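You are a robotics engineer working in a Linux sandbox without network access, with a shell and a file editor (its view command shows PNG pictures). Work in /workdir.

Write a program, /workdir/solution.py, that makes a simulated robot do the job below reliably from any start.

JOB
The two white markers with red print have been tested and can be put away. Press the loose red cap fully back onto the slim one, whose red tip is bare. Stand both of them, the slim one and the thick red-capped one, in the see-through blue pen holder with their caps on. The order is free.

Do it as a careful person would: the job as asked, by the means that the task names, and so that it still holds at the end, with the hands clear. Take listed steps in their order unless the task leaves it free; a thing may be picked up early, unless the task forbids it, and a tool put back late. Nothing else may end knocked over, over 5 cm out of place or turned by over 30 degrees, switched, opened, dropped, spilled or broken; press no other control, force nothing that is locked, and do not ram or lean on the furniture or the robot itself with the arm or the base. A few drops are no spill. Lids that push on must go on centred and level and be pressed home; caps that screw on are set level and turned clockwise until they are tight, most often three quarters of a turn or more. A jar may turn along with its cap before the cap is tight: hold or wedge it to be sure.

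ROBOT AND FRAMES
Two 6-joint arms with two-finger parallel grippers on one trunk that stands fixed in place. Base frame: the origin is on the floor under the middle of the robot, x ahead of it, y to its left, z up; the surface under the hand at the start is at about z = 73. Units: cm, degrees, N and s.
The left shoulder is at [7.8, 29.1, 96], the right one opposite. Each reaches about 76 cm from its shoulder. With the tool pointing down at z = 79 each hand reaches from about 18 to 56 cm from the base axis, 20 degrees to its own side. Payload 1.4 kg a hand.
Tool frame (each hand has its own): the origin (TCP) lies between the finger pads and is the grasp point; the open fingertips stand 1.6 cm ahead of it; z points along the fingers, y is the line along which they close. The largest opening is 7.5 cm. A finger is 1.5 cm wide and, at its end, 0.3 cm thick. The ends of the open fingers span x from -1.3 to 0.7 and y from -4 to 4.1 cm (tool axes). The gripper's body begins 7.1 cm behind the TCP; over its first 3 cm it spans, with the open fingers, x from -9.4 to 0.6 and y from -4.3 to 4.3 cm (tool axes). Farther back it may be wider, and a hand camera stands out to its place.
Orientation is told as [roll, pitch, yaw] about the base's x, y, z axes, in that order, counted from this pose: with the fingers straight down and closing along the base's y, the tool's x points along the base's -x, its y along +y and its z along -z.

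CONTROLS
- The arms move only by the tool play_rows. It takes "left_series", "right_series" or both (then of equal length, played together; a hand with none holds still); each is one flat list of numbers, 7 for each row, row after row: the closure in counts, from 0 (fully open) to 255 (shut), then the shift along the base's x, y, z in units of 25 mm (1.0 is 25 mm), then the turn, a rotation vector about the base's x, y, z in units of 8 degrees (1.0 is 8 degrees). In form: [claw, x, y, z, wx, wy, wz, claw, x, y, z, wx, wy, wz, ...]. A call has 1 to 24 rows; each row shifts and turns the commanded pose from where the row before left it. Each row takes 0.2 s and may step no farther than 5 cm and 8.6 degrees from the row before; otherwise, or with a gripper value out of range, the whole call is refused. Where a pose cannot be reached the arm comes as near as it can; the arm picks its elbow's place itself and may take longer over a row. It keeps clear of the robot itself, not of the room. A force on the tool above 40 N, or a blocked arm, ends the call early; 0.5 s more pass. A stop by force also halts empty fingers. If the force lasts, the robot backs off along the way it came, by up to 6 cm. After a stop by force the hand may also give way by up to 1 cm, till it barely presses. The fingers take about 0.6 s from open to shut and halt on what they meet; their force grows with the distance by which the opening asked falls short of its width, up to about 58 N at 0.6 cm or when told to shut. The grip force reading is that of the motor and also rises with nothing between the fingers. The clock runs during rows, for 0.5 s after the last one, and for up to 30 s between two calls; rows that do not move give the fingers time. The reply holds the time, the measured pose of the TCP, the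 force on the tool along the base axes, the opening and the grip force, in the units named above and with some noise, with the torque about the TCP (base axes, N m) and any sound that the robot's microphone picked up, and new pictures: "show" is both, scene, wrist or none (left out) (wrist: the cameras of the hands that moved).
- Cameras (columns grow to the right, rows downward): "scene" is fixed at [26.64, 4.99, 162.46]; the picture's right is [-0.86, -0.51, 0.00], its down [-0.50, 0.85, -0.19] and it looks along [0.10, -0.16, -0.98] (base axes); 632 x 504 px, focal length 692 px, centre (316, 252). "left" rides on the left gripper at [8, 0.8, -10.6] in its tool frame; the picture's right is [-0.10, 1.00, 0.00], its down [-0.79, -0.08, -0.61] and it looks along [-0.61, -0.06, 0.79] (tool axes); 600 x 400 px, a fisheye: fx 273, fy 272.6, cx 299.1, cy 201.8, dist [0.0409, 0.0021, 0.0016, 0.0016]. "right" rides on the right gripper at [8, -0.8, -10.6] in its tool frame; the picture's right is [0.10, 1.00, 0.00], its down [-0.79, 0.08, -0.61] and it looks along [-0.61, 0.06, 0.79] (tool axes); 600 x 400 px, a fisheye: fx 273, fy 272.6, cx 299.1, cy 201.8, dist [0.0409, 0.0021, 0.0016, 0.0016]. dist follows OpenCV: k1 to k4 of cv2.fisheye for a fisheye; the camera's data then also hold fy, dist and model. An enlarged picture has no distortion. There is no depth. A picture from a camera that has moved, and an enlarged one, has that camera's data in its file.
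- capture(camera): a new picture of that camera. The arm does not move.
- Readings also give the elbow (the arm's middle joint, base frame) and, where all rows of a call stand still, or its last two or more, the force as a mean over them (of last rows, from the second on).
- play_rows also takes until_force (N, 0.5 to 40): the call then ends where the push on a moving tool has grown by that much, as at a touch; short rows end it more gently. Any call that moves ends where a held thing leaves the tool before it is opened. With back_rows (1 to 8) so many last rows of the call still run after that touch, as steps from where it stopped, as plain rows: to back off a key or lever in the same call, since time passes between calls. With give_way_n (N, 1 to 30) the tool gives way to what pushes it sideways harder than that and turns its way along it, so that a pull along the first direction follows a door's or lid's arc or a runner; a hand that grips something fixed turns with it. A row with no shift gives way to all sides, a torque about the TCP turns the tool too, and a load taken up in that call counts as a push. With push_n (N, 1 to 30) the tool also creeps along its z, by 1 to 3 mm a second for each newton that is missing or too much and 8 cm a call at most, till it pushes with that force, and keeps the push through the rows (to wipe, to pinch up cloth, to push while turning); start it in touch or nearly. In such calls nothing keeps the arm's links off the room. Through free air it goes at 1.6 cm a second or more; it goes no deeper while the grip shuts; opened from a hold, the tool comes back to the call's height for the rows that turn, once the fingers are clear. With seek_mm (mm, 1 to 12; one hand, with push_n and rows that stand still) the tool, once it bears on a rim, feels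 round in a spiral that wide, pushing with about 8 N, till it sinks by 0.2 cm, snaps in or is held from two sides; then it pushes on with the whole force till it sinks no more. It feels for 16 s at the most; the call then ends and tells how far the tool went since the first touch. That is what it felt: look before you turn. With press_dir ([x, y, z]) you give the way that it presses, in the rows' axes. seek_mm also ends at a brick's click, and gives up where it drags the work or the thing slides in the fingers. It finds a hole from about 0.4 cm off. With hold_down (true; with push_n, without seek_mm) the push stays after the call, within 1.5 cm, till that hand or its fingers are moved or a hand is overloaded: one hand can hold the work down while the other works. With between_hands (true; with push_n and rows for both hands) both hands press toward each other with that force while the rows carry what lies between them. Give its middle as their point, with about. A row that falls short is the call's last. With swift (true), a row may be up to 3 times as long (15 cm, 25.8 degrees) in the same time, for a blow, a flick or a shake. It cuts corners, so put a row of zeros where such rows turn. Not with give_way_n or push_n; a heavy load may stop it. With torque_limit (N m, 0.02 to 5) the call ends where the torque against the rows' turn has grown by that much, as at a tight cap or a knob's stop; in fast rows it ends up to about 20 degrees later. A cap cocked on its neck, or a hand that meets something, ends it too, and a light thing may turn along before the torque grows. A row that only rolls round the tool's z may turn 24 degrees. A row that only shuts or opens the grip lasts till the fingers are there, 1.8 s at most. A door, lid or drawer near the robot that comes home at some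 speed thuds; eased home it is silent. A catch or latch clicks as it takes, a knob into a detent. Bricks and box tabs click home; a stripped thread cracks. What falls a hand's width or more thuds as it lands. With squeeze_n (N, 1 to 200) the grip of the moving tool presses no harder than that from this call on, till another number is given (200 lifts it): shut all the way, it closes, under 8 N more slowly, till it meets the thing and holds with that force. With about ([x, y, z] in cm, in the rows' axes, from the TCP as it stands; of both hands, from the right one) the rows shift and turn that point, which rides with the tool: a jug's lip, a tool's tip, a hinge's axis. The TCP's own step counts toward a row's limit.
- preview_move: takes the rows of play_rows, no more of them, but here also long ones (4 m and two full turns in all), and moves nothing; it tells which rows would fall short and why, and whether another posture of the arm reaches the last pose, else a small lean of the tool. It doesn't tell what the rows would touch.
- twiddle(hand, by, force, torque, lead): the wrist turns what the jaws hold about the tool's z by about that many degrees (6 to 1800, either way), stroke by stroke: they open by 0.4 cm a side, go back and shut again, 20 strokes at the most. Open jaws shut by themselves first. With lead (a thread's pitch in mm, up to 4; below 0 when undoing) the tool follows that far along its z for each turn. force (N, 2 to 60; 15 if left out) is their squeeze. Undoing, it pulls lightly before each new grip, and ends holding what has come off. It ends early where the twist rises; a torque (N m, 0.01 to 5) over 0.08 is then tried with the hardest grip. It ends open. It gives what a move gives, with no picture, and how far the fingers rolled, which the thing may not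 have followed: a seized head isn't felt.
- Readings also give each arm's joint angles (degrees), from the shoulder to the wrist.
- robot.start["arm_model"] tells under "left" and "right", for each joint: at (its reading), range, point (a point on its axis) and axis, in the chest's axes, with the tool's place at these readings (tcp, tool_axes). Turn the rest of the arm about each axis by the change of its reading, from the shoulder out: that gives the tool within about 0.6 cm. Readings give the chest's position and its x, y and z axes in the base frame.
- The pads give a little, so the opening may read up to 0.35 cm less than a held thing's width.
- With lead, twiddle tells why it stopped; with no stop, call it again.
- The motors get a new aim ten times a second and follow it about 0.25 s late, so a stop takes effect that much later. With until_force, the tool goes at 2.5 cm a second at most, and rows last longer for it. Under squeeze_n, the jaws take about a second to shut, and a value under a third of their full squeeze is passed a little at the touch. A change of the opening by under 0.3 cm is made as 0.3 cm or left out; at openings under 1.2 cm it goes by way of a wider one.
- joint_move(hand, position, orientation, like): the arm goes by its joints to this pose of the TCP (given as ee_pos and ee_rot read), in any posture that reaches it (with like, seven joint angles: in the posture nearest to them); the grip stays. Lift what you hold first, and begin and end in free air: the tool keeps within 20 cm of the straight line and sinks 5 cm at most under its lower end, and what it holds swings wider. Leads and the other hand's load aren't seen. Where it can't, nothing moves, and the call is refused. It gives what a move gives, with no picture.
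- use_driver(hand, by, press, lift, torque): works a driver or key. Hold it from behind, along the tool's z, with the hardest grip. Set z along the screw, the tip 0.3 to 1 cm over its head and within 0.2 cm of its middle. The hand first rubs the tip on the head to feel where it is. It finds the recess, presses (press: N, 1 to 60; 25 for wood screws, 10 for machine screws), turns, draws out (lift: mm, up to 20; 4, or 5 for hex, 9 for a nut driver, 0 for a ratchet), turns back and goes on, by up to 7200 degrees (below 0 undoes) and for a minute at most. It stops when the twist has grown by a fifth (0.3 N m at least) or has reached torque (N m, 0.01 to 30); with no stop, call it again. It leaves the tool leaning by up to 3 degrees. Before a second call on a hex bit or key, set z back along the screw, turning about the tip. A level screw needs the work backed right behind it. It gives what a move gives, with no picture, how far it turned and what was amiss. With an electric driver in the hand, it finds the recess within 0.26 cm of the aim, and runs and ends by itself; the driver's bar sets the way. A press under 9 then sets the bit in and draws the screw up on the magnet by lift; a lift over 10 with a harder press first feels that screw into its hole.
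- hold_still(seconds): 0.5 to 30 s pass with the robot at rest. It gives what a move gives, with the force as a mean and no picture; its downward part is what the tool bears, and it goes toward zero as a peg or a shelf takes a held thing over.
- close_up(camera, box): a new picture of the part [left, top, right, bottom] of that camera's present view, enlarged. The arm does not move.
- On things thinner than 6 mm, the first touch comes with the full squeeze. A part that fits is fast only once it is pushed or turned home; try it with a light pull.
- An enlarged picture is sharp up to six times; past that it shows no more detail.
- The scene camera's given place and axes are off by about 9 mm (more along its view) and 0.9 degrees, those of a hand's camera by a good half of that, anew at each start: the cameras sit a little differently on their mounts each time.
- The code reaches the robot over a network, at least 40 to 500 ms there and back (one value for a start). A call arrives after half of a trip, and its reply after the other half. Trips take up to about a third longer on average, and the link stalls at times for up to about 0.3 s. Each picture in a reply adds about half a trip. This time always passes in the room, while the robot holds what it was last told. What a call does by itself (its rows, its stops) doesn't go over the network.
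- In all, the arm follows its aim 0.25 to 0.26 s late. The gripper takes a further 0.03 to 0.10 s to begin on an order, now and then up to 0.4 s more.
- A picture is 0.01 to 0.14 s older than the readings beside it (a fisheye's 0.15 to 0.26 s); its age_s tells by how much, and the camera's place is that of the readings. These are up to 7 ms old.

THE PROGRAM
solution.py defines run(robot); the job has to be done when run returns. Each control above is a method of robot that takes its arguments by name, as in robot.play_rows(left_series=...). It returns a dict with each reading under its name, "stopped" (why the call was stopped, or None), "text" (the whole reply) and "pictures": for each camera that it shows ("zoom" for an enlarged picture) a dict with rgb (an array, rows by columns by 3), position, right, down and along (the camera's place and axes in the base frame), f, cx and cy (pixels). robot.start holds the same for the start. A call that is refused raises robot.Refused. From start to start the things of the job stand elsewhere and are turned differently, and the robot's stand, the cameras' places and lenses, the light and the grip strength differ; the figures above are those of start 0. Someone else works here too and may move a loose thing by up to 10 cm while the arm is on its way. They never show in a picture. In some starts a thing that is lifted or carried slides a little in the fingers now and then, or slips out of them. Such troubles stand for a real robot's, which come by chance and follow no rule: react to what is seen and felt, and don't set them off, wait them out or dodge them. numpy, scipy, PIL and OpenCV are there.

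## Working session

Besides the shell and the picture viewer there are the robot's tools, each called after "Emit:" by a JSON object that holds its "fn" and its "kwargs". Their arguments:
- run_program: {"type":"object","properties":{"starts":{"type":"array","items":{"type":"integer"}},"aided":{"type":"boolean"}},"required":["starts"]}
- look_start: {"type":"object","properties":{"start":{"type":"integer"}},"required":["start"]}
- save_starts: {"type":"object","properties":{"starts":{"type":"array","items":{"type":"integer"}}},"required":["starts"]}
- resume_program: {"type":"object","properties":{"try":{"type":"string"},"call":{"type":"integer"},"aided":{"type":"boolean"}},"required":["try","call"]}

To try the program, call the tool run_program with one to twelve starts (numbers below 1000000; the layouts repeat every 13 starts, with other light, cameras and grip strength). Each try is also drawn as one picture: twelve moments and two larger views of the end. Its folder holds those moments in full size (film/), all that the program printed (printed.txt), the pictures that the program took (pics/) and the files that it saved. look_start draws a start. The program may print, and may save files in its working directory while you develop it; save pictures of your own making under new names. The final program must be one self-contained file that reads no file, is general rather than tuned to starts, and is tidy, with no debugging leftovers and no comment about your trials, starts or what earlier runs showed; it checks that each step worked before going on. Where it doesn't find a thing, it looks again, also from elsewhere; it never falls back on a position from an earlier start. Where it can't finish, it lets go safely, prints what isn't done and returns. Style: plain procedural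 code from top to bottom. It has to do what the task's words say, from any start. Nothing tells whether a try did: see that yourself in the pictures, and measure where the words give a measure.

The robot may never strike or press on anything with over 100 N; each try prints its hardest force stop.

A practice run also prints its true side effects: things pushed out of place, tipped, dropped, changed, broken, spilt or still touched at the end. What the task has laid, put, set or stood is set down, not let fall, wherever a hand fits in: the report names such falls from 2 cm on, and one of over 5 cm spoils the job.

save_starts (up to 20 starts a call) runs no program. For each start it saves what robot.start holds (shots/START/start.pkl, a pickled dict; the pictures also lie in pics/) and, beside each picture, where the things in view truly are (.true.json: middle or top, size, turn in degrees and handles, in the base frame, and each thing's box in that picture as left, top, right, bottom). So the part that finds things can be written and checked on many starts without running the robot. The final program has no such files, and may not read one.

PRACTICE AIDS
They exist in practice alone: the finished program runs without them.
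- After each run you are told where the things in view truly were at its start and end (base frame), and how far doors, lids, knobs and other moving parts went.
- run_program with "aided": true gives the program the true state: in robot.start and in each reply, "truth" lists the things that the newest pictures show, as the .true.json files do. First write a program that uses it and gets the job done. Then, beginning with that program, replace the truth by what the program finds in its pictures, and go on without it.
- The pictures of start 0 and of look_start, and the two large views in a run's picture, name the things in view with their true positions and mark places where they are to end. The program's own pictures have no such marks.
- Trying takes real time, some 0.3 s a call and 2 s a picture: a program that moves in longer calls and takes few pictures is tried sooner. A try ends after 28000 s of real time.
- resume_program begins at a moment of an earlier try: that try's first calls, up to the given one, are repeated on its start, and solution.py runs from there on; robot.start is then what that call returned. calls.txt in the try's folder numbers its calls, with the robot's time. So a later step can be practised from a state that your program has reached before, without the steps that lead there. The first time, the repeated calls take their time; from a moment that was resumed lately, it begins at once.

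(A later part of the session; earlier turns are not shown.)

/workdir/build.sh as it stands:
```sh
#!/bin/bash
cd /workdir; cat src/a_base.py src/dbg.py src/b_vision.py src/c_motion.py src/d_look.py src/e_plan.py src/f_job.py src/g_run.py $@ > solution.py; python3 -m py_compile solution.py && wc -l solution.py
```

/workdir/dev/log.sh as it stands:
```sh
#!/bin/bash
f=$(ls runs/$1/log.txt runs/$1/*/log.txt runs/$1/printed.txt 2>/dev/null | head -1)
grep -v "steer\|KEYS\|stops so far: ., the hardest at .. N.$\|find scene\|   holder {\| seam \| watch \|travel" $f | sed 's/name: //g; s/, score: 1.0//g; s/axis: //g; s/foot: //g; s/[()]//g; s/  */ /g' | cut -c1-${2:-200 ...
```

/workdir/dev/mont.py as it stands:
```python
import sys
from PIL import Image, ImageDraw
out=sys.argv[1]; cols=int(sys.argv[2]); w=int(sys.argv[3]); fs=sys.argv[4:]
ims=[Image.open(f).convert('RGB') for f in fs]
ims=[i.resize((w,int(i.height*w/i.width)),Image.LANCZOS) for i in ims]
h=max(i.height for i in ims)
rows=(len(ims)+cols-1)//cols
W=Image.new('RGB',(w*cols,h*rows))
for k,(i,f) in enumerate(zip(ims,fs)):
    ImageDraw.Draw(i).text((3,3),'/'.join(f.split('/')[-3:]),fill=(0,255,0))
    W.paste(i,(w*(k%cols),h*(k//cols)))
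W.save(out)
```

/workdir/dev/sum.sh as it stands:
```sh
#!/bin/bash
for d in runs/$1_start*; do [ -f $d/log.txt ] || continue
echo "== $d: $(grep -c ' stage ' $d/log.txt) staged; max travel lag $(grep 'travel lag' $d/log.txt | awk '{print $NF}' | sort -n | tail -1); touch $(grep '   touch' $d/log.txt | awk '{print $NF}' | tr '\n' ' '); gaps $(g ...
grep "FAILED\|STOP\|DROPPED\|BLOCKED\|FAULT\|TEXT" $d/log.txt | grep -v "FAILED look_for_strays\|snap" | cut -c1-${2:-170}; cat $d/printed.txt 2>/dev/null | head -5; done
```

```bash
cd /workdir; dev/sum.sh 033; for n in 702 706 713 703; do echo == $n; dev/log.sh 033_start$n 190 | grep -A14 "handover"|cut -c1-190; grep " seam \|in holder\| floor" runs/033_start$n/log.txt | cut -c1-120; done; ls runs/033_start702/*.jpg
```

```text
== runs/033_start702: 0 staged; max travel lag 0.84; touch 0.36 ; gaps 1.51 1.63 ; off 0.12 ; sights 0; part 1 ; seat 
== runs/033_start703: 1 staged; max travel lag 0.66; touch 0.21 0.64 ; gaps 1.51 1.51 1.6 ; off 0.11 ; sights 0; part 1 ; seat 
== runs/033_start706: 0 staged; max travel lag 0.87; touch 0.3 ; gaps 1.53 1.68 ; off 0.05 ; sights 0; part 1 ; seat 
== runs/033_start713: 0 staged; max travel lag 0.74; touch 0.57 ; gaps 1.51 1.62 ; off 0.2 ; sights 0; part 1 ; seat 
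== 702
[23|20] handover [0.42, [33.22, -3.08, 87.43], [0.98, 0.17, 0. ]] {thick, [11.26, 0. , 4.91], [-0.94, 0. , -0.34]}
[30|22] grip right {thick, [-7.05, 0.14, 3.8 ], [ 0.94, 0.01, -0.35], score: 0.58} -> {thick, [-7.11, 0.05, 4.08], [ 0.93, 0.01, -0.36], score: 0.51} gap 1.51
[34|24] offered thick mid [32.82 -2.98 88.67] axis [-0.04 -0.01 1. ] score 0.94 for giver thick mid [32.95 -1.78 86.32] axis [-0.01 -0. 1. ] score 0.51
[34|25] take over thick mid [32.89 -3.4 88.76] axis [-0.04 0.05 1. ] score 0.71 at [31.53 6.48 94.63]
[37|27] take over thick mid [33.02 -3.43 88.62] axis [-0.04 0.05 1. ] score 0.77 at [31.92 1.3 95.19]
[39|29] take over thick mid [33.08 -3.4 88.55] axis [-0.04 0.05 1. ] score 0.73 at [32.39 -1.03 94.45]
[40|30] off 0.12
[42|31] gap 1.63
[45|34] grip left {thick, [11.26, 0. , 4.91], [-0.94, 0. , -0.34]} -> {thick, [11.23, -0.13, 4.87], [-0.94, 0.01, -0.35], score: 0.63} gap 1.63
[51|40] clip [-1. -0.05 0. ]
[51|40] SURVEY [55.03 -5.1 83.9 ] [bare mid [ 44.83 -15.13 73.65] axis [-0.01 -1. 0. ] score 0.96, cap mid [34.65 -6.48 75.15] axis [0. 0. 1.] score 0.92]
[51|40] insertion left 3.74, [ 0.91, -2.28, 0. ], [0.82, 0.57, 0. ]
[51|40] lookouts [4.07, [ 50.51, -17.27, 96.38], [ 33.7 , -8.77, 101.38]]
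[56|42] grip left {thick, [11.23, -0.13, 4.87], [-0.94, 0.01, -0.35], score: 0.63} -> {thick, [11.24, -0.18, 4.83], [-0.94, 0.01, -0.34], score: 0.59} gap 1.63
[62|46] offset [-0.69 2.33 3.57] resid [ 0. 0.06 0. -0.06] tilts [3.25 3.19] lean [ 2.14 -2.56 -0. ]
[59|44]    seam 0.88 body 0.45
[62|46]    seam 0.91 body 0.74
[66|49]    seam 0.94 body 0.67
[82|64]    floor 0.25
[86|68]    in holder right thick mid [56.52 -7.58 81.84] axis [-0.02 -0.    1.  ] score 0.96
== 706
[29|23] handover [0.56, [27.39, -5.04, 87.79], [1., 0., 0.]] {thick, [11.52, 0. , 4.09], [-0.96, 0. , -0.28]}
[37|26] grip right {thick, [-7.42, 0.18, 3.86], [ 0.94, -0.01, -0.34], score: 0.61} -> {thick, [-7.47, 0.14, 4.13], [ 0.93, -0.01, -0.36], score: 0.55} gap 1.53
[42|28] offered thick mid [25.67 -4.02 87.23] axis [-0.07 -0.01 1. ] score 0.91 for giver thick mid [26.86 -3.86 86.45] axis [-0. -0.01 1. ] score 0.56
[42|29] take over thick mid [25.7 -4.13 87.24] axis [-0.07 0.01 1. ] score 0.75 at [27.18 4.63 94.31]
[45|31] take over thick mid [25.6 -4.17 87.33] axis [-0.06 0. 1. ] score 0.78 at [25.09 0.52 93.47]
[47|33] take over thick mid [25.64 -4.16 87.28] axis [-0.06 0.01 1. ] score 0.73 at [25.25 -2.01 92.96]
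[49|34] off 0.05
[50|35] gap 1.68
[54|38] grip left {thick, [11.52, 0. , 4.09], [-0.96, 0. , -0.28]} -> {thick, [11.67, -0.09, 4.17], [-0.96, 0.01, -0.28], score: 0.64} gap 1.68
[60|44] clip [-0.99 -0.1 0. ]
[60|44] SURVEY [ 59.98 -11.19 83.9 ] [bare mid [ 50.2 -18.32 73.65] axis [-0. -1. 0.] score 0.96, cap mid [40.12 -9.62 75.15] axis [0. 0. 1.] score 0.91]
[60|44] insertion left 3.85, [ 2.14, -1.21, 0. ], [0.64, 0.77, 0. ]
[60|44] lookouts [4.89, [ 50.58, -22.28, 100.53], [ 38.39, -14.92, 101.35]]
[67|46] grip left {thick, [11.67, -0.09, 4.17], [-0.96, 0.01, -0.28], score: 0.64} -> {thick, [11.61, -0.11, 4.15], [-0.96, 0. , -0.28], score: 0.49} gap 1.68
[73|50] offset [ 1.07 -1.26 4.24] resid [-0. 0.01 0. -0.01] tilts [-1.24 -1.71] lean [-0.28 1.45 -0. ]
[70|48]    seam 0.94 body 0.68
[73|50]    seam 0.93 body 0.68
[78|54]    seam 0.91 body 0.66
[97|69]    floor -0.01
[102|73]    in holder right thick mid [ 61.05 -10.7   78.24] axis [-0.01  0.02  1.  ] score 0.96
== 713
[29|20] handover [0.73, [27.4 , -5.01, 87.99], [1., 0., 0.]] {thick, [11.26, 0. , 4.91], [-0.94, 0. , -0.34]}
[36|22] grip right {thick, [-7.59, -0.03, 3.96], [ 0.94, 0. , -0.35], score: 0.56} -> {thick, [-7.56, 0.04, 4.08], [ 0.94, 0. , -0.35], score: 0.57} gap 1.51
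[41|24] offered thick mid [25.63 -4.08 86.9 ] axis [0. 0. 1.] score 0.94 for giver thick mid [27.05 -3.83 86.54] axis [-0.02 0. 1. ] score 0.58
[41|25] take over thick mid [25.63 -4.1 86.9 ] axis [0. 0. 1.] score 0.79 at [27.05 4.59 94.85]
[46|28] take over thick mid [25.95 -4.08 86.68] axis [-0. 0. 1.] score 0.79 at [25.78 0.38 93.64]
[48|30] take over thick mid [25.94 -4.11 86.7 ] axis [-0. -0. 1.] score 0.75 at [25.9 -1.8 92.39]
[50|31] off 0.2
[52|32] gap 1.62
[56|35] grip left {thick, [11.26, 0. , 4.91], [-0.94, 0. , -0.34]} -> {thick, [11.28, -0.18, 4.88], [-0.94, 0.01, -0.34], score: 0.67} gap 1.62
[63|41] clip [-0.99 -0.1 0. ]
[63|41] SURVEY [ 48.3 -11.29 83.9 ] [bare mid [ 38.57 -16.28 73.65] axis [ 0. -1. 0.] score 0.96, cap mid [28.63 -7.92 75.15] axis [0. 0. 1.] score 0.78]
[63|41] insertion left 3.60, [-0.06, -2.46, 0. ], [0.87, 0.5 , 0. ]
[63|41] lookouts [4.47, [ 39. , -22.55, 100.99], [ 26.26, -11.41, 101.8 ]]
[70|43] grip left {thick, [11.28, -0.18, 4.88], [-0.94, 0.01, -0.34], score: 0.67} -> {thick, [11.24, -0.15, 4.87], [-0.94, 0.01, -0.34], score: 0.60} gap 1.62
[78|47] offset [-1.31 1.4 5.4 ] resid [ 0. 0.01 0. -0.01] tilts [-1.39 3.33] lean [-3.26 -2.23 0. ]
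[73|45]    seam 0.96 body 0.56
[78|47]    seam 0.9 body 0.68
[84|51]    seam 0.93 body 0.66
[106|67]    floor -0.01
[112|71]    in holder right thick mid [ 48.07 -15.48  80.39] axis [ 0.02 -0.01  1.  ] score 0.95
== 703
[60|56] handover [0.32, [35.4 , -2.99, 87.81], [0.98, 0.17, 0. ]] {thick, [11.26, 0. , 4.91], [-0.94, 0. , -0.34]}
[67|59] grip right {thick, [-7.36, -0.04, 4.01], [ 0.93, 0. , -0.36], score: 0.63} -> {thick, [-7.53, 0.09, 4.21], [ 0.93, 0. , -0.37], score: 0.55} gap 1.51
[71|61] offered thick mid [34.1 -3.09 87.44] axis [-0.15 -0.02 0.99] score 0.94 for giver thick mid [35.1 -1.75 86.22] axis [-0.01 0. 1. ] score 0.56
[71|62] take over thick mid [34.19 -3.33 87.45] axis [-0.15 0.02 0.99] score 0.77 at [33.73 6.67 94.44]
[73|64] take over thick mid [34.16 -3.37 87.6 ] axis [-0.15 0.02 0.99] score 0.82 at [32.36 1.16 93.97]
[75|66] take over thick mid [34.11 -3.38 87.65] axis [-0.15 0.01 0.99] score 0.80 at [32.94 -1.21 93.41]
[76|67] off 0.11
[78|68] gap 1.6
[81|71] grip left {thick, [11.26, 0. , 4.91], [-0.94, 0. , -0.34]} -> {thick, [11.29, -0.06, 4.9 ], [-0.94, -0. , -0.34], score: 0.69} gap 1.6
[86|77] clip [-1. 0. 0.]
[86|77] SURVEY [57.82 -1.92 83.9 ] [bare mid [48.97 -7. 73.65] axis [-0. -1. 0.] score 0.90, cap mid [39.03 1.56 75.15] axis [0. 0. 1.] score 0.92]
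[86|77] insertion left 3.56, [ 2.15, -1.19, 0. ], [0.77, 0.64, 0. ]
[86|77] lookouts [4.02, [ 53.64, -13.83, 96.27], [42.75, -7.55, 98.27]]
[91|79] grip left {thick, [11.29, -0.06, 4.9 ], [-0.94, -0. , -0.34], score: 0.69} -> {thick, [11.32, -0.04, 4.89], [-0.94, -0. , -0.34], score: 0.53} gap 1.6
[97|83] offset [-1.61 1.81 4.69] resid [ 0. 0.02 0. -0.02] tilts [4.88 4.94] lean [ 3.19 -3.73 -0. ]
[94|81]    seam 0.85 body 0.48
[97|83]    seam 0.93 body 0.74
[100|86]    seam 0.91 body 0.65
[114|100]    floor 0.58
[118|104]    in holder right thick mid [60.21 -4.78 79.33] axis [ 0.   -0.02  1.  ] score 0.95
runs/033_start702/fit_001_holder.jpg
runs/033_start702/fit_002_thick.jpg
runs/033_start702/fit_003_bare.jpg
runs/033_start702/fit_004_cap.jpg
runs/033_start702/fit_005_thick.jpg
runs/033_start702/fit_006_thick.jpg
runs/033_start702/fit_007_thick.jpg
runs/033_start702/fit_008_thick.jpg
runs/033_start702/fit_009_thick.jpg
runs/033_start702/fit_010_thick.jpg
runs/033_start702/fit_011_thick.jpg
runs/033_start702/fit_012_thick.jpg
runs/033_start702/fit_013_thick.jpg
runs/033_start702/fit_014_holder.jpg
runs/033_start702/fit_015_bare.jpg
runs/033_start702/fit_016_cap.jpg
runs/033_start702/fit_017_thick.jpg
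runs/033_start702/fit_018_holder.jpg
runs/033_start702/fit_019_thick.jpg
runs/033_start702/fit_020_thick.jpg
runs/033_start702/fit_021_holder.jpg
runs/033_start702/fit_022_thick.jpg
runs/033_start702/fit_023_thick.jpg
runs/033_start702/fit_024_holder.jpg
runs/033_start702/fit_025_thick.jpg
runs/033_start702/fit_026_thick.jpg
runs/033_start702/fit_027_thick.jpg
```

```bash
cd /workdir && python3 dev/mont.py /tmp/m.png 3 420 runs/033_start702/fit_00{8,9}_thick.jpg runs/033_start702/fit_01{0,1,2,3}_thick.jpg runs/033_start702/fit_0{17,19,27}_thick.jpg
```

```text
(no output)
```

View /tmp/m.png

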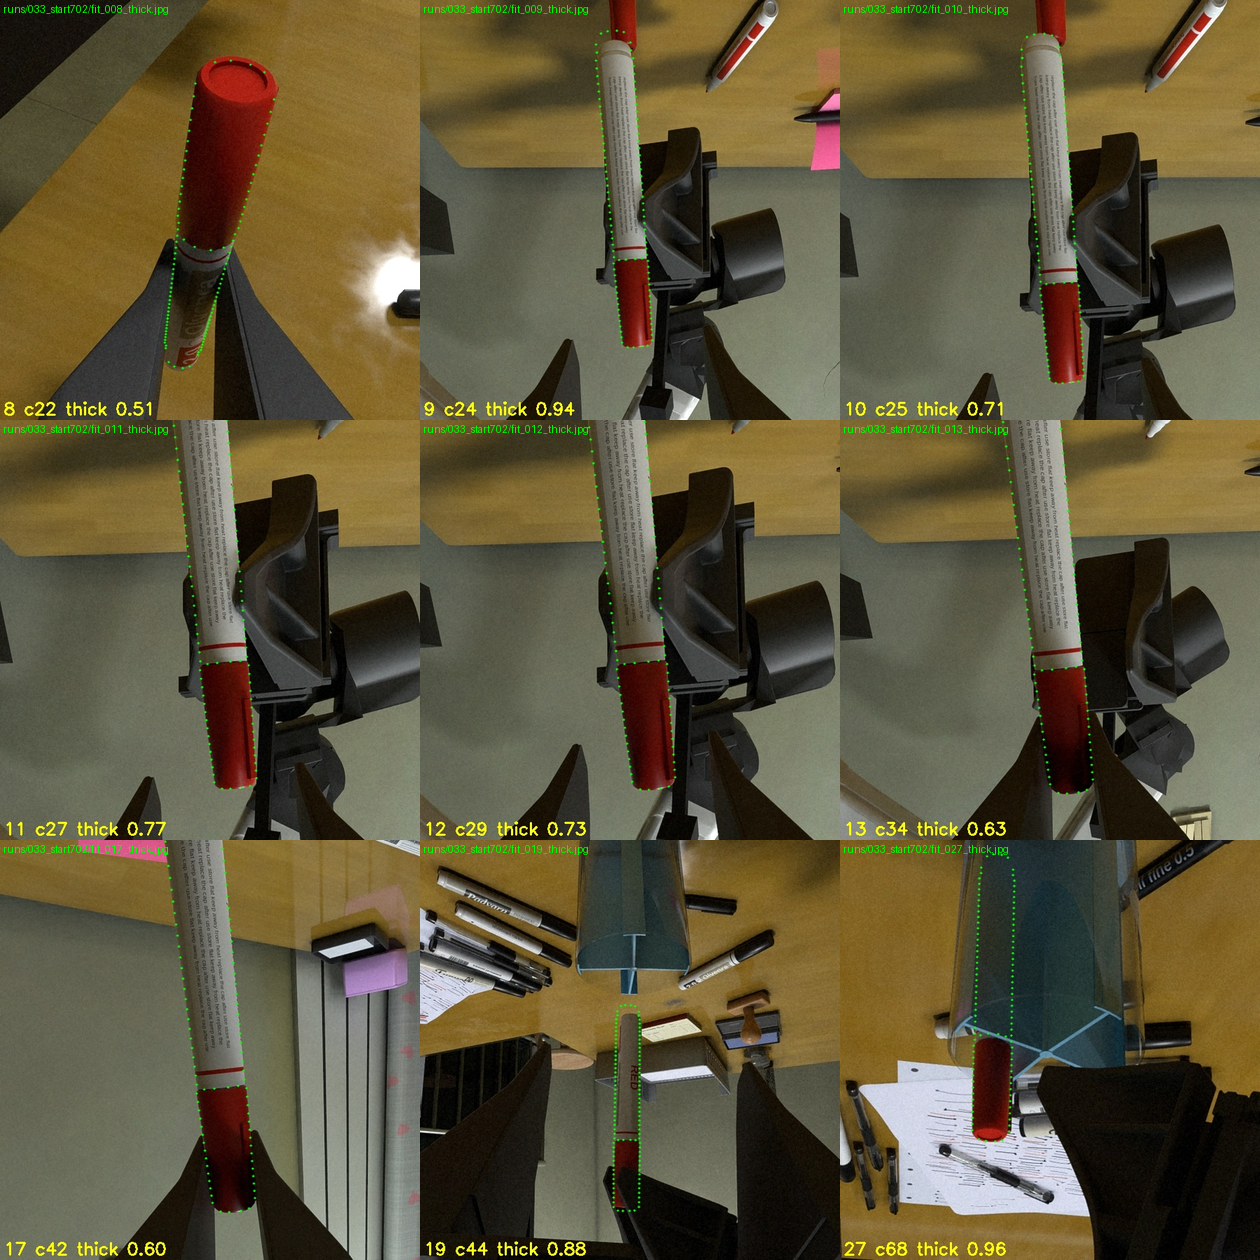

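```bash
cd /workdir && ./build.sh
```

```text
1825 solution.py
```

Emit:
{"fn": "run_program", "kwargs": {"starts": [715,716,717,718,719,720,722,723,724,725,726,727]}}

```text
start 715: the program ran to its end; ended at 282 s after 234 calls; force stops 0; side effects: none; picture: runs/034_start715/film.png
truly, at the start (base frame, cm): red ink permanent marker middle [44.8, 0.4, 73.8], turned 179.0 degrees; pen holder top [55.2, -6.3, 73.4], turned -153.0 degrees; red ink slim permanent marker middle [45.0, -16.6, 73.6], turned 180.0 degrees; slim permanent marker cap middle [34.9, -8.0, 75.1], turned 180.0 degrees; permanent marker cap middle [44.7, -4.7, 73.8], turned 179.0 degrees; pen holder middle [55.2, -6.3, 78.4], turned -153.0 degrees; refillable permanent marker cap middle [46.8, 11.4, 73.8], turned 117.0 degrees; fineliner cap middle [50.1, 2.7, 73.6], turned 56.0 degrees; fineliner middle [54.5, -0.2, 73.5], turned 56.0 degrees; curled top note middle [63.7, -27.2, 75.9], its own corners [[68.0, -26.7, 79.0], [59.6, -28.8, 79.0], [59.8, -29.6, 73.6], [68.2, -27.5, 73.6]], 36% lying open; sticky note pad middle [63.2, -25.2, 73.3], turned -166.0 degrees; click pen middle [63.0, -26.2, 74.0], turned 104.0 degrees; black ink refillable permanent marker middle [51.4, 13.7, 73.8], turned 117.0 degrees; rubber stamp middle [49.0, 27.0, 76.9], turned -160.0 degrees; click pen button middle [69.4, -24.7, 74.0], slid to -0.0 (shut 0.0, open 0.8); slim permanent marker cap middle [65.9, -0.7, 73.7], turned 28.0 degrees
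truly, at the end (base frame, cm): red ink permanent marker middle [56.4, -8.4, 80.0], turned 90.0 degrees; red ink slim permanent marker middle [55.0, -3.9, 79.9], turned 72.0 degrees; rubber stamp middle [49.0, 27.0, 76.9], turned -160.0 degrees; refillable permanent marker cap middle [46.8, 11.4, 73.8], turned 117.0 degrees; ink pad middle [50.0, 41.0, 73.8], turned 180.0 degrees; black ink refillable permanent marker middle [51.4, 13.7, 73.8], turned 117.0 degrees; permanent marker cap middle [56.4, -8.3, 85.2], turned 90.0 degrees; slim permanent marker cap middle [54.5, -4.8, 84.9], turned -136.0 degrees; marker refill pot middle [50.0, 56.0, 76.5], turned -120.0 degrees; pen holder middle [55.2, -6.0, 78.4], turned -155.0 degrees; fineliner cap middle [50.1, 2.6, 73.6], turned 57.0 degrees; curled top note middle [63.7, -27.2, 75.9], its own corners [[68.0, -26.7, 79.0], [59.6, -28.8, 79.0], [59.8, -29.6, 73.6], [68.2, -27.5, 73.6]], 36% lying open; click pen middle [63.0, -26.2, 74.0], turned 104.0 degrees; sticky note pad middle [63.2, -25.2, 73.3], turned -166.0 degrees; block of packing slips middle [64.0, 32.5, 73.5], turned -172.0 degrees
truly, parts that move: click pen button slides from 0 (shut) to 8 (open) mm: -0 at the start, -0 to -0 on the way, -0 at the end

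start 716: the program ran to its end; ended at 393 s after 317 calls; force stops 0; side effects: none; picture: runs/034_start716/film.png
truly, at the start (base frame, cm): red ink permanent marker middle [49.8, 10.4, 73.8], turned 179.0 degrees; pen holder top [58.8, -1.6, 73.4], turned 71.0 degrees; red ink slim permanent marker middle [50.0, -6.6, 73.6], turned 180.0 degrees; slim permanent marker cap middle [39.9, 2.0, 75.1], turned 180.0 degrees; refillable permanent marker cap middle [51.8, 21.4, 73.8], turned 117.0 degrees; permanent marker cap middle [49.7, 5.3, 73.8], turned 179.0 degrees; pen holder middle [58.8, -1.6, 78.4], turned 71.0 degrees; black ink refillable permanent marker middle [56.4, 23.7, 73.8], turned 117.0 degrees; rubber stamp middle [54.0, 37.0, 76.9], turned -160.0 degrees; fineliner middle [63.6, -5.5, 73.5], turned -79.0 degrees; curled top note middle [68.7, -17.2, 75.9], its own corners [[73.0, -16.7, 79.0], [64.7, -18.8, 79.0], [64.8, -19.6, 73.6], [73.2, -17.5, 73.6]], 36% lying open; sticky note pad middle [68.2, -15.2, 73.3], turned -166.0 degrees; click pen middle [68.0, -16.2, 74.0], turned 104.0 degrees; fineliner cap middle [68.7, -4.5, 73.6], turned -79.0 degrees; slim permanent marker cap middle [70.9, 9.3, 73.7], turned 28.0 degrees; click pen button middle [74.4, -14.7, 74.0], slid to -0.0 (shut 0.0, open 0.8)
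truly, at the end (base frame, cm): red ink permanent marker middle [61.2, -2.9, 80.0], turned 103.0 degrees; pen holder top [58.8, -1.6, 73.4], turned 71.0 degrees; red ink slim permanent marker middle [56.7, -0.8, 79.9], turned 83.0 degrees; refillable permanent marker cap middle [51.8, 21.4, 73.8], turned 117.0 degrees; rubber stamp middle [54.0, 37.0, 76.9], turned -160.0 degrees; black ink refillable permanent marker middle [56.4, 23.7, 73.8], turned 117.0 degrees; ink pad middle [55.0, 51.0, 73.8], turned 180.0 degrees; slim permanent marker cap middle [56.7, -0.8, 85.0], turned 77.0 degrees
truly, parts that move: click pen button slides from 0 (shut) to 8 (open) mm: -0 at the start, -0 to -0 on the way, -0 at the end

start 717: the program ran to its end; ended at 386 s after 265 calls; force stops 0; side effects: none; picture: runs/034_start717/film.png
truly, at the start (base frame, cm): red ink permanent marker middle [39.8, 10.4, 73.8], turned 179.0 degrees; pen holder top [48.6, -3.0, 73.4], turned 45.0 degrees; red ink slim permanent marker middle [40.0, -6.6, 73.6], turned 180.0 degrees; refillable permanent marker cap middle [41.8, 21.4, 73.8], turned 117.0 degrees; pen holder middle [48.6, -3.0, 78.4], turned 45.0 degrees; black ink refillable permanent marker middle [46.4, 23.7, 73.8], turned 117.0 degrees; permanent marker cap middle [39.7, 5.3, 73.8], turned 179.0 degrees; fineliner middle [51.1, -8.6, 73.5], turned -106.0 degrees; slim permanent marker cap middle [29.9, 2.0, 75.1], turned 180.0 degrees; rubber stamp middle [44.0, 37.0, 76.9], turned -160.0 degrees; curled top note middle [58.7, -17.2, 75.9], its own corners [[63.0, -16.7, 79.0], [54.7, -18.8, 79.0], [54.8, -19.6, 73.6], [63.2, -17.5, 73.6]], 36% lying open; fineliner cap middle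 [56.2, -10.0, 73.6], turned -106.0 degrees; click pen middle [58.0, -16.2, 74.0], turned 104.0 degrees; sticky note pad middle [58.2, -15.2, 73.3], turned -166.0 degrees; slim permanent marker cap middle [60.9, 9.3, 73.7], turned 28.0 degrees; slim whiteboard marker cap middle [64.3, 13.5, 73.7], turned 20.0 degrees
truly, at the end (base frame, cm): red ink permanent marker middle [50.3, -5.1, 80.0], turned 84.0 degrees; pen holder top [48.6, -3.0, 73.4], turned 45.0 degrees; red ink slim permanent marker middle [47.7, -1.2, 79.9], turned 120.0 degrees; refillable permanent marker cap middle [41.8, 21.4, 73.8], turned 117.0 degrees; rubber stamp middle [44.0, 37.0, 76.9], turned -160.0 degrees; black ink refillable permanent marker middle [46.4, 23.7, 73.8], turned 117.0 degrees; permanent marker cap middle [50.3, -5.1, 85.2], turned 84.0 degrees; ink pad middle [45.0, 51.0, 73.8], turned 180.0 degrees; slim permanent marker cap middle [47.7, -1.3, 85.0], turned -113.0 degrees; fineliner middle [51.1, -8.6, 73.5], turned -106.0 degrees; pen holder middle [48.6, -3.0, 78.4], turned 45.0 degrees; curled top note middle [58.7, -17.2, 75.9], its own corners [[63.0, -16.7, 79.0], [54.7, -18.8, 79.0], [54.8, -19.6, 73.6], [63.2, -17.5, 73.6]], 36% lying open; click pen middle [58.0, -16.2, 74.0], turned 104.0 degrees; block of packing slips middle [59.0, 42.5, 73.5], turned -172.0 degrees; sticky note pad middle [58.2, -15.2, 73.3], turned -166.0 degrees; fineliner cap middle [56.2, -10.0, 73.6], turned -106.0 degrees
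truly, parts that move: click pen button slides from 0 (shut) to 8 (open) mm: -0 at the start, -0 to -0 on the way, -0 at the end

start 718: the program ran to its end; ended at 252 s after 198 calls; force stops 0; side effects: none; picture: runs/034_start718/film.png
truly, at the start (base frame, cm): red ink permanent marker middle [39.8, 5.4, 73.8], turned 179.0 degrees; pen holder top [50.2, -4.5, 73.4], turned 12.0 degrees; red ink slim permanent marker middle [40.0, -11.6, 73.6], turned 180.0 degrees; slim permanent marker cap middle [29.9, -3.0, 75.1], turned 180.0 degrees; refillable permanent marker cap middle [41.8, 16.4, 73.8], turned 117.0 degrees; permanent marker cap middle [39.7, 0.3, 73.8], turned 179.0 degrees; black ink refillable permanent marker middle [46.4, 18.7, 73.8], turned 117.0 degrees; pen holder middle [50.2, -4.5, 78.4], turned 12.0 degrees; fineliner middle [49.3, -10.6, 73.5], turned -139.0 degrees; rubber stamp middle [44.0, 32.0, 76.9], turned -160.0 degrees; fineliner cap middle [52.8, -14.5, 73.6], turned -139.0 degrees; slim permanent marker cap middle [60.9, 4.3, 73.7], turned 28.0 degrees; curled top note middle [58.7, -22.2, 75.9], its own corners [[63.0, -21.7, 79.0], [54.7, -23.8, 79.0], [54.8, -24.6, 73.6], [63.2, -22.5, 73.6]], 36% lying open; slim whiteboard marker cap middle [64.3, 8.5, 73.7], turned 20.0 degrees; sticky note pad middle [58.2, -20.2, 73.3], turned -166.0 degrees; click pen middle [58.0, -21.2, 74.0], turned 104.0 degrees
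truly, at the end (base frame, cm): red ink permanent marker middle [50.8, -7.2, 80.0], turned 102.0 degrees; pen holder top [50.2, -4.5, 73.4], turned 12.0 degrees; red ink slim permanent marker middle [40.0, -11.6, 73.6], turned 180.0 degrees; rubber stamp middle [44.0, 32.0, 76.9], turned -160.0 degrees; refillable permanent marker cap middle [41.8, 16.4, 73.8], turned 117.0 degrees; black ink refillable permanent marker middle [46.4, 18.7, 73.8], turned 117.0 degrees; slim permanent marker cap middle [29.9, -3.0, 75.1], turned 180.0 degrees; ink pad middle [45.0, 46.0, 73.8], turned 180.0 degrees; permanent marker cap middle [50.7, -7.1, 85.2], turned 102.0 degrees; fineliner middle [49.3, -10.6, 73.5], turned -139.0 degrees; fineliner cap middle [52.8, -14.5, 73.6], turned -139.0 degrees; curled top note middle [58.7, -22.2, 75.9], its own corners [[63.0, -21.7, 79.0], [54.7, -23.8, 79.0], [54.8, -24.6, 73.6], [63.2, -22.5, 73.6]], 36% lying open; pen holder middle [50.2, -4.5, 78.4], turned 12.0 degrees; click pen middle [58.0, -21.2, 74.0], turned 104.0 degrees; sticky note pad middle [58.2, -20.2, 73.3], turned -166.0 degrees; block of packing slips middle [59.0, 37.5, 73.5], turned -172.0 degrees
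truly, parts that move: click pen button slides from 0 (shut) to 8 (open) mm: -0 at the start, -0 to -0 on the way, -0 at the end
Not done: the cap is not on the slim marker.
Not done: the slim marker does not stand in the holder.

start 719: the program ran to its end; ended at 401 s after 280 calls; force stops 0; side effects: none; picture: runs/034_start719/film.png
truly, at the start (base frame, cm): red ink permanent marker middle [49.8, 0.4, 73.8], turned 179.0 degrees; pen holder top [59.8, -9.7, 73.4], turned 158.0 degrees; red ink slim permanent marker middle [50.0, -16.6, 73.6], turned 180.0 degrees; slim permanent marker cap middle [39.9, -8.0, 75.1], turned 180.0 degrees; refillable permanent marker cap middle [51.8, 11.4, 73.8], turned 117.0 degrees; permanent marker cap middle [49.7, -4.7, 73.8], turned 179.0 degrees; black ink refillable permanent marker middle [56.4, 13.7, 73.8], turned 117.0 degrees; pen holder middle [59.8, -9.7, 78.4], turned 158.0 degrees; rubber stamp middle [54.0, 27.0, 76.9], turned -160.0 degrees; fineliner cap middle [63.2, 0.0, 73.6], turned 7.0 degrees; fineliner middle [64.0, -5.2, 73.5], turned 7.0 degrees; curled top note middle [68.7, -27.2, 75.9], its own corners [[73.0, -26.7, 79.0], [64.6, -28.8, 79.0], [64.8, -29.6, 73.6], [73.2, -27.5, 73.6]], 36% lying open; sticky note pad middle [68.2, -25.2, 73.3], turned -166.0 degrees; click pen middle [68.0, -26.2, 74.0], turned 104.0 degrees; slim permanent marker cap middle [70.9, -0.7, 73.7], turned 28.0 degrees
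truly, at the end (base frame, cm): red ink permanent marker middle [62.4, -10.9, 80.0], turned 110.0 degrees; pen holder top [59.8, -9.7, 73.4], turned 158.0 degrees; red ink slim permanent marker middle [57.9, -8.7, 79.9], turned 41.0 degrees; rubber stamp middle [54.0, 27.0, 76.9], turned -160.0 degrees; refillable permanent marker cap middle [51.8, 11.4, 73.8], turned 117.0 degrees; ink pad middle [55.0, 41.0, 73.8], turned 180.0 degrees; slim permanent marker cap middle [57.9, -8.6, 85.0], turned 84.0 degrees; black ink refillable permanent marker middle [56.4, 13.7, 73.8], turned 117.0 degrees; permanent marker cap middle [62.4, -10.8, 85.2], turned 110.0 degrees; pen holder middle [59.8, -9.7, 78.4], turned 158.0 degrees; marker refill pot middle [55.0, 56.0, 76.5], turned -120.0 degrees
truly, parts that move: click pen button slides from 0 (shut) to 8 (open) mm: -0 at the start, -0 to -0 on the way, -0 at the end

start 720: the program ran to its end; ended at 315 s after 213 calls; force stops 0; side effects: none; picture: runs/034_start720/film.png
truly, at the start (base frame, cm): red ink permanent marker middle [49.8, 0.4, 73.8], turned 179.0 degrees; pen holder top [60.0, -8.1, 73.4], turned 87.0 degrees; red ink slim permanent marker middle [50.0, -16.6, 73.6], turned 180.0 degrees; slim permanent marker cap middle [39.9, -8.0, 75.1], turned 180.0 degrees; permanent marker cap middle [49.7, -4.7, 73.8], turned 179.0 degrees; pen holder middle [60.0, -8.1, 78.4], turned 87.0 degrees; refillable permanent marker cap middle [51.8, 11.4, 73.8], turned 117.0 degrees; fineliner middle [65.6, -10.6, 73.5], turned -64.0 degrees; curled top note middle [68.7, -27.2, 75.9], its own corners [[73.0, -26.7, 79.0], [64.6, -28.8, 79.0], [64.8, -29.6, 73.6], [73.2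, -27.5, 73.6]], 36% lying open; sticky note pad middle [68.2, -25.2, 73.3], turned -166.0 degrees; click pen middle [68.0, -26.2, 74.0], turned 104.0 degrees; black ink refillable permanent marker middle [56.4, 13.7, 73.8], turned 117.0 degrees; rubber stamp middle [54.0, 27.0, 76.9], turned -160.0 degrees; fineliner cap middle [70.3, -8.2, 73.6], turned -64.0 degrees
truly, at the end (base frame, cm): red ink permanent marker middle [60.1, -10.7, 80.0], turned 112.0 degrees; pen holder top [60.0, -8.1, 73.4], turned 87.0 degrees; red ink slim permanent marker middle [61.2, -5.9, 79.9], turned 78.0 degrees; rubber stamp middle [54.0, 27.0, 76.9], turned -160.0 degrees; refillable permanent marker cap middle [51.8, 11.4, 73.8], turned 117.0 degrees; ink pad middle [55.0, 41.0, 73.8], turned 180.0 degrees; permanent marker cap middle [60.0, -10.7, 85.2], turned 112.0 degrees; black ink refillable permanent marker middle [56.4, 13.7, 73.8], turned 117.0 degrees; marker refill pot middle [55.0, 56.0, 76.5], turned -120.0 degrees; slim permanent marker cap middle [61.2, -5.9, 85.0], turned 76.0 degrees; pen holder middle [60.0, -8.1, 78.4], turned 87.0 degrees
truly, parts that move: click pen button slides from 0 (shut) to 8 (open) mm: -0 at the start, -0 to -0 on the way, -0 at the end

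start 722: the program ran to its end; ended at 306 s after 221 calls; force stops 0; side effects: none; picture: runs/034_start722/film.png
truly, at the start (base frame, cm): red ink permanent marker middle [44.8, 10.4, 73.8], turned 179.0 degrees; pen holder top [56.1, -1.5, 73.4], turned 82.0 degrees; red ink slim permanent marker middle [45.0, -6.6, 73.6], turned 180.0 degrees; refillable permanent marker cap middle [46.8, 21.4, 73.8], turned 117.0 degrees; slim permanent marker cap middle [34.9, 2.0, 75.1], turned 180.0 degrees; permanent marker cap middle [44.7, 5.3, 73.8], turned 179.0 degrees; black ink refillable permanent marker middle [51.4, 23.7, 73.8], turned 117.0 degrees; rubber stamp middle [49.0, 37.0, 76.9], turned -160.0 degrees; pen holder middle [56.1, -1.5, 78.4], turned 82.0 degrees; slim permanent marker cap middle [65.9, 9.3, 73.7], turned 28.0 degrees; fineliner middle [61.5, -4.4, 73.5], turned -68.0 degrees; curled top note middle [63.7, -17.2, 75.9], its own corners [[68.0, -16.7, 79.0], [59.7, -18.8, 79.0], [59.8, -19.6, 73.6], [68.2, -17.5, 73.6]], 36% lying open; slim whiteboard marker cap middle [69.3, 13.5, 73.7], turned 20.0 degrees; sticky note pad middle [63.2, -15.2, 73.3], turned -166.0 degrees; click pen middle [63.0, -16.2, 74.0], turned 104.0 degrees; black ink slim permanent marker middle [68.3, 4.8, 73.7], turned 28.0 degrees
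truly, at the end (base frame, cm): red ink permanent marker middle [58.9, -2.5, 80.0], turned 81.0 degrees; pen holder top [56.1, -1.5, 73.4], turned 82.0 degrees; red ink slim permanent marker middle [53.8, -1.2, 79.9], turned -8.0 degrees; refillable permanent marker cap middle [46.8, 21.4, 73.8], turned 117.0 degrees; rubber stamp middle [49.0, 37.0, 76.9], turned -160.0 degrees; black ink refillable permanent marker middle [51.4, 23.7, 73.8], turned 117.0 degrees; ink pad middle [50.0, 51.0, 73.8], turned 180.0 degrees; slim permanent marker cap middle [53.8, -1.2, 85.0], turned 101.0 degrees; permanent marker cap middle [58.9, -2.5, 85.2], turned 81.0 degrees
truly, parts that move: click pen button slides from 0 (shut) to 8 (open) mm: -0 at the start, -0 to -0 on the way, -0 at the end

start 723: the program ran to its end; ended at 281 s after 252 calls; force stops 0; side effects: none; picture: runs/034_start723/film.png
truly, at the start (base frame, cm): red ink permanent marker middle [44.8, 0.4, 73.8], turned 179.0 degrees; pen holder top [53.9, -10.3, 73.4], turned -23.0 degrees; red ink slim permanent marker middle [45.0, -16.6, 73.6], turned 180.0 degrees; refillable permanent marker cap middle [46.8, 11.4, 73.8], turned 117.0 degrees; slim permanent marker cap middle [34.9, -8.0, 75.1], turned 180.0 degrees; permanent marker cap middle [44.7, -4.7, 73.8], turned 179.0 degrees; black ink refillable permanent marker middle [51.4, 13.7, 73.8], turned 117.0 degrees; rubber stamp middle [49.0, 27.0, 76.9], turned -160.0 degrees; pen holder middle [53.9, -10.3, 78.4], turned -23.0 degrees; fineliner middle [49.7, -14.8, 73.5], turned -174.0 degrees; fineliner cap middle [50.3, -20.0, 73.6], turned -174.0 degrees; slim permanent marker cap middle [65.9, -0.7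, 73.7], turned 28.0 degrees; slim whiteboard marker cap middle [69.3, 3.5, 73.7], turned 20.0 degrees; curled top note middle [63.7, -27.2, 75.9], its own corners [[68.0, -26.7, 79.0], [59.6, -28.8, 79.0], [59.8, -29.6, 73.6], [68.2, -27.5, 73.6]], 36% lying open; ink pad middle [50.0, 41.0, 73.8], turned 180.0 degrees; sticky note pad middle [63.2, -25.2, 73.3], turned -166.0 degrees
truly, at the end (base frame, cm): red ink permanent marker middle [56.3, -11.8, 80.0], turned 96.0 degrees; pen holder top [53.9, -10.3, 73.4], turned -23.0 degrees; red ink slim permanent marker middle [52.2, -9.5, 79.9], turned 92.0 degrees; rubber stamp middle [49.0, 27.0, 76.9], turned -160.0 degrees; fineliner cap middle [50.3, -20.0, 73.6], turned -174.0 degrees; slim permanent marker cap middle [52.1, -9.5, 85.0], turned -134.0 degrees; refillable permanent marker cap middle [46.8, 11.4, 73.8], turned 117.0 degrees; ink pad middle [50.0, 41.0, 73.8], turned 180.0 degrees; fineliner middle [49.7, -14.8, 73.5], turned -174.0 degrees; permanent marker cap middle [56.3, -11.8, 85.2], turned 96.0 degrees; black ink refillable permanent marker middle [51.4, 13.7, 73.8], turned 117.0 degrees; pen holder middle [53.9, -10.3, 78.4], turned -23.0 degrees; marker refill pot middle [50.0, 56.0, 76.5], turned -120.0 degrees; curled top note middle [63.7, -27.2, 75.9], its own corners [[68.0, -26.7, 79.0], [59.6, -28.8, 79.0], [59.8, -29.6, 73.6], [68.2, -27.5, 73.6]], 36% lying open; click pen middle [63.0, -26.2, 74.0], turned 104.0 degrees; sticky note pad middle [63.2, -25.2, 73.3], turned -166.0 degrees
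truly, parts that move: click pen button slides from 0 (shut) to 8 (open) mm: -0 at the start, -0 to -0 on the way, -0 at the end

start 724: the program ran to its end; ended at 273 s after 210 calls; force stops 0; side effects: none; picture: runs/034_start724/film.png
truly, at the start (base frame, cm): red ink permanent marker middle [44.8, 5.4, 73.8], turned 179.0 degrees; pen holder top [56.0, -3.9, 73.4], turned 9.0 degrees; red ink slim permanent marker middle [45.0, -11.6, 73.6], turned 180.0 degrees; slim permanent marker cap middle [34.9, -3.0, 75.1], turned 180.0 degrees; fineliner middle [54.8, -9.9, 73.5], turned -142.0 degrees; permanent marker cap middle [44.7, 0.3, 73.8], turned 179.0 degrees; pen holder middle [56.0, -3.9, 78.4], turned 9.0 degrees; fineliner cap middle [58.1, -14.0, 73.6], turned -141.0 degrees; curled top note middle [63.7, -22.2, 75.9], its own corners [[68.0, -21.7, 79.0], [59.7, -23.8, 79.0], [59.8, -24.6, 73.6], [68.2, -22.5, 73.6]], 36% lying open; click pen middle [63.0, -21.2, 74.0], turned 104.0 degrees; sticky note pad middle [63.2, -20.2, 73.3], turned -166.0 degrees; ink pad middle [50.0, 46.0, 73.8], turned 180.0 degrees; rubber stamp middle [49.0, 32.0, 76.9], turned -160.0 degrees; marker refill pot middle [50.0, 61.0, 76.5], turned -120.0 degrees; click pen button middle [69.4, -19.7, 74.0], slid to -0.0 (shut 0.0, open 0.8); black ink slim permanent marker middle [68.3, -0.2, 73.7], turned 28.0 degrees
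truly, at the end (base frame, cm): red ink permanent marker middle [56.2, -6.3, 80.0], turned 78.0 degrees; pen holder top [56.0, -3.9, 73.4], turned 9.0 degrees; red ink slim permanent marker middle [56.2, -1.4, 79.9], turned 83.0 degrees; rubber stamp middle [49.0, 32.0, 76.9], turned -160.0 degrees; refillable permanent marker cap middle [46.8, 16.4, 73.8], turned 117.0 degrees; black ink refillable permanent marker middle [51.4, 18.7, 73.8], turned 117.0 degrees; ink pad middle [50.0, 46.0, 73.8], turned 180.0 degrees; permanent marker cap middle [56.2, -6.3, 85.2], turned 78.0 degrees; fineliner middle [54.8, -9.9, 73.5], turned -142.0 degrees; fineliner cap middle [58.1, -14.0, 73.6], turned -141.0 degrees; slim permanent marker cap middle [56.1, -1.5, 85.0], turned -132.0 degrees; curled top note middle [63.7, -22.2, 75.9], its own corners [[68.0, -21.7, 79.0], [59.7, -23.8, 79.0], [59.8, -24.6, 73.6], [68.2, -22.5, 73.6]], 36% lying open; pen holder middle [56.0, -3.9, 78.4], turned 9.0 degrees; marker refill pot middle [50.0, 61.0, 76.5], turned -120.0 degrees; click pen middle [63.0, -21.2, 74.0], turned 104.0 degrees; sticky note pad middle [63.2, -20.2, 73.3], turned -166.0 degrees
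truly, parts that move: click pen button slides from 0 (shut) to 8 (open) mm: -0 at the start, -0 to -0 on the way, -0 at the end

start 725: the program ran to its end; ended at 342 s after 258 calls; force stops 0; side effects: none; picture: runs/034_start725/film.png
truly, at the start (base frame, cm): red ink permanent marker middle [44.8, 0.4, 73.8], turned 179.0 degrees; pen holder top [54.2, -9.3, 73.4], turned -69.0 degrees; red ink slim permanent marker middle [49.0, -17.3, 73.6], turned 172.0 degrees; slim permanent marker cap middle [34.9, -8.0, 75.1], turned 180.0 degrees; ink pad middle [50.0, 41.0, 73.8], turned 180.0 degrees; fineliner cap middle [44.8, -13.4, 73.6], turned -39.0 degrees; marker refill pot middle [50.0, 56.0, 76.5], turned -120.0 degrees; rubber stamp middle [49.0, 27.0, 76.9], turned -160.0 degrees; permanent marker cap middle [44.7, -4.7, 73.8], turned 179.0 degrees; pen holder middle [54.2, -9.3, 78.4], turned -69.0 degrees; fineliner middle [48.1, -9.4, 73.5], turned -39.0 degrees; mesh pen pot middle [50.5, 69.0, 77.9], turned 180.0 degrees; curled top note middle [63.7, -27.2, 75.9], its own corners [[68.0, -26.7, 79.0], [59.6, -28.8, 79.0], [59.8, -29.6, 73.6], [68.2, -27.5, 73.6]], 36% lying open; refillable permanent marker cap middle [46.8, 11.4, 73.8], turned 117.0 degrees; click pen middle [63.0, -26.2, 74.0], turned 104.0 degrees; sticky note pad middle [63.2, -25.2, 73.3], turned -166.0 degrees
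truly, at the end (base frame, cm): red ink permanent marker middle [55.2, -11.8, 80.0], turned 89.0 degrees; pen holder top [54.2, -9.3, 73.4], turned -69.0 degrees; red ink slim permanent marker middle [53.9, -7.0, 79.9], turned 122.0 degrees; rubber stamp middle [49.0, 27.0, 76.9], turned -160.0 degrees; fineliner cap middle [44.8, -13.4, 73.6], turned -39.0 degrees; ink pad middle [50.0, 41.0, 73.8], turned 180.0 degrees; refillable permanent marker cap middle [46.8, 11.4, 73.8], turned 117.0 degrees; permanent marker cap middle [55.2, -11.7, 85.2], turned 89.0 degrees; slim permanent marker cap middle [53.9, -7.1, 85.0], turned -127.0 degrees; black ink refillable permanent marker middle [51.4, 13.7, 73.8], turned 117.0 degrees; fineliner middle [48.1, -9.4, 73.5], turned -39.0 degrees; pen holder middle [54.2, -9.3, 78.4], turned -69.0 degrees; marker refill pot middle [50.0, 56.0, 76.5], turned -120.0 degrees; curled top note middle [63.7, -27.2, 75.9], its own corners [[68.0, -26.7, 79.0], [59.6, -28.8, 79.0], [59.8, -29.6, 73.6], [68.2, -27.5, 73.6]], 36% lying open; click pen middle [63.0, -26.2, 74.0], turned 104.0 degrees; sticky note pad middle [63.2, -25.2, 73.3], turned -166.0 degrees
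truly, parts that move: click pen button slides from 0 (shut) to 8 (open) mm: -0 at the start, -0 to -0 on the way, -0 at the end

start 726: the program ran to its end; ended at 328 s after 292 calls; force stops 0; side effects: none; picture: runs/034_start726/film.png
truly, at the start (base frame, cm): red ink permanent marker middle [39.8, 0.4, 73.8], turned 179.0 degrees; pen holder top [49.8, -11.6, 73.4], turned 9.0 degrees; red ink slim permanent marker middle [40.0, -16.6, 73.6], turned 180.0 degrees; refillable permanent marker cap middle [41.8, 11.4, 73.8], turned 117.0 degrees; slim permanent marker cap middle [29.9, -8.0, 75.1], turned 180.0 degrees; black ink refillable permanent marker middle [46.4, 13.7, 73.8], turned 117.0 degrees; permanent marker cap middle [39.7, -4.7, 73.8], turned 179.0 degrees; rubber stamp middle [44.0, 27.0, 76.9], turned -160.0 degrees; fineliner middle [46.3, -18.3, 73.5], turned 12.0 degrees; pen holder middle [49.8, -11.6, 78.4], turned 9.0 degrees; fineliner cap middle [47.4, -23.4, 73.5], turned 12.0 degrees; slim permanent marker cap middle [60.9, -0.7, 73.7], turned 28.0 degrees; curled top note middle [58.7, -27.2, 75.9], its own corners [[63.0, -26.7, 79.0], [54.7, -28.8, 79.0], [54.8, -29.6, 73.6], [63.2, -27.5, 73.6]], 36% lying open; click pen middle [58.0, -26.2, 74.0], turned 104.0 degrees; slim whiteboard marker cap middle [64.3, 3.5, 73.7], turned 20.0 degrees; sticky note pad middle [58.2, -25.2, 73.3], turned -166.0 degrees
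truly, at the end (base frame, cm): red ink permanent marker middle [50.0, -14.4, 80.0], turned 42.0 degrees; pen holder top [49.8, -11.6, 73.4], turned 9.0 degrees; red ink slim permanent marker middle [50.4, -9.2, 79.9], turned 59.0 degrees; rubber stamp middle [44.0, 27.0, 76.9], turned -160.0 degrees; permanent marker cap middle [50.0, -14.3, 85.2], turned 42.0 degrees; fineliner cap middle [47.4, -23.4, 73.5], turned 12.0 degrees; ink pad middle [45.0, 41.0, 73.8], turned 180.0 degrees; refillable permanent marker cap middle [41.8, 11.4, 73.8], turned 117.0 degrees; fineliner middle [46.3, -18.3, 73.5], turned 12.0 degrees; slim permanent marker cap middle [50.3, -9.2, 85.0], turned -134.0 degrees; black ink refillable permanent marker middle [46.4, 13.7, 73.8], turned 117.0 degrees; pen holder middle [49.8, -11.6, 78.4], turned 9.0 degrees; marker refill pot middle [45.0, 56.0, 76.5], turned -120.0 degrees; curled top note middle [58.7, -27.2, 75.9], its own corners [[63.0, -26.7, 79.0], [54.7, -28.8, 79.0], [54.8, -29.6, 73.6], [63.2, -27.5, 73.6]], 36% lying open; click pen middle [58.0, -26.2, 74.0], turned 104.0 degrees; sticky note pad middle [58.2, -25.2, 73.3], turned -166.0 degrees
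truly, parts that move: click pen button slides from 0 (shut) to 8 (open) mm: -0 at the start, -0 to -0 on the way, -0 at the end

start 727: the program ran to its end; ended at 305 s after 251 calls; force stops 0; side effects: none; picture: runs/034_start727/film.png
truly, at the start (base frame, cm): red ink permanent marker middle [49.8, 0.4, 73.8], turned 180.0 degrees; pen holder top [59.5, -10.8, 73.4], turned -28.0 degrees; red ink slim permanent marker middle [50.0, -16.5, 73.6], turned 180.0 degrees; slim permanent marker cap middle [39.9, -8.0, 75.1], turned 180.0 degrees; refillable permanent marker cap middle [51.8, 11.4, 73.8], turned 117.0 degrees; permanent marker cap middle [49.7, -4.7, 73.8], turned 180.0 degrees; fineliner cap middle [55.1, -20.1, 73.6], turned -178.0 degrees; black ink refillable permanent marker middle [56.4, 13.7, 73.8], turned 117.0 degrees; fineliner middle [54.9, -14.9, 73.5], turned -178.0 degrees; rubber stamp middle [54.0, 27.0, 76.9], turned -160.0 degrees; pen holder middle [59.5, -10.8, 78.4], turned -28.0 degrees; curled top note middle [68.7, -27.2, 75.9], its own corners [[73.0, -26.7, 79.0], [64.7, -28.8, 79.0], [64.9, -29.5, 73.6], [73.2, -27.5, 73.6]], 36% lying open; click pen middle [68.0, -26.2, 74.0], turned 104.0 degrees; sticky note pad middle [68.2, -25.2, 73.3], turned -166.0 degrees; slim permanent marker cap middle [70.9, -0.7, 73.7], turned 28.0 degrees; ink pad middle [55.0, 41.0, 73.8], turned -180.0 degrees
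truly, at the end (base frame, cm): red ink permanent marker middle [62.0, -12.4, 80.0], turned 113.0 degrees; pen holder top [59.5, -10.8, 73.4], turned -28.0 degrees; red ink slim permanent marker middle [57.9, -9.5, 79.9], turned 100.0 degrees; rubber stamp middle [54.0, 27.0, 76.9], turned -160.0 degrees; fineliner cap middle [55.1, -20.1, 73.6], turned -178.0 degrees; refillable permanent marker cap middle [51.8, 11.4, 73.8], turned 117.0 degrees; ink pad middle [55.0, 41.0, 73.8], turned -180.0 degrees; slim permanent marker cap middle [57.9, -9.4, 85.0], turned 96.0 degrees; fineliner middle [54.9, -14.9, 73.5], turned -178.0 degrees; black ink refillable permanent marker middle [56.4, 13.7, 73.8], turned 117.0 degrees; permanent marker cap middle [62.0, -12.3, 85.2], turned 113.0 degrees; pen holder middle [59.5, -10.8, 78.4], turned -28.0 degrees; marker refill pot middle [55.0, 56.0, 76.5], turned -120.0 degrees
truly, parts that move: click pen button slides from 0 (shut) to 8 (open) mm: -0 at the start, -0 to -0 on the way, -0 at the end
```

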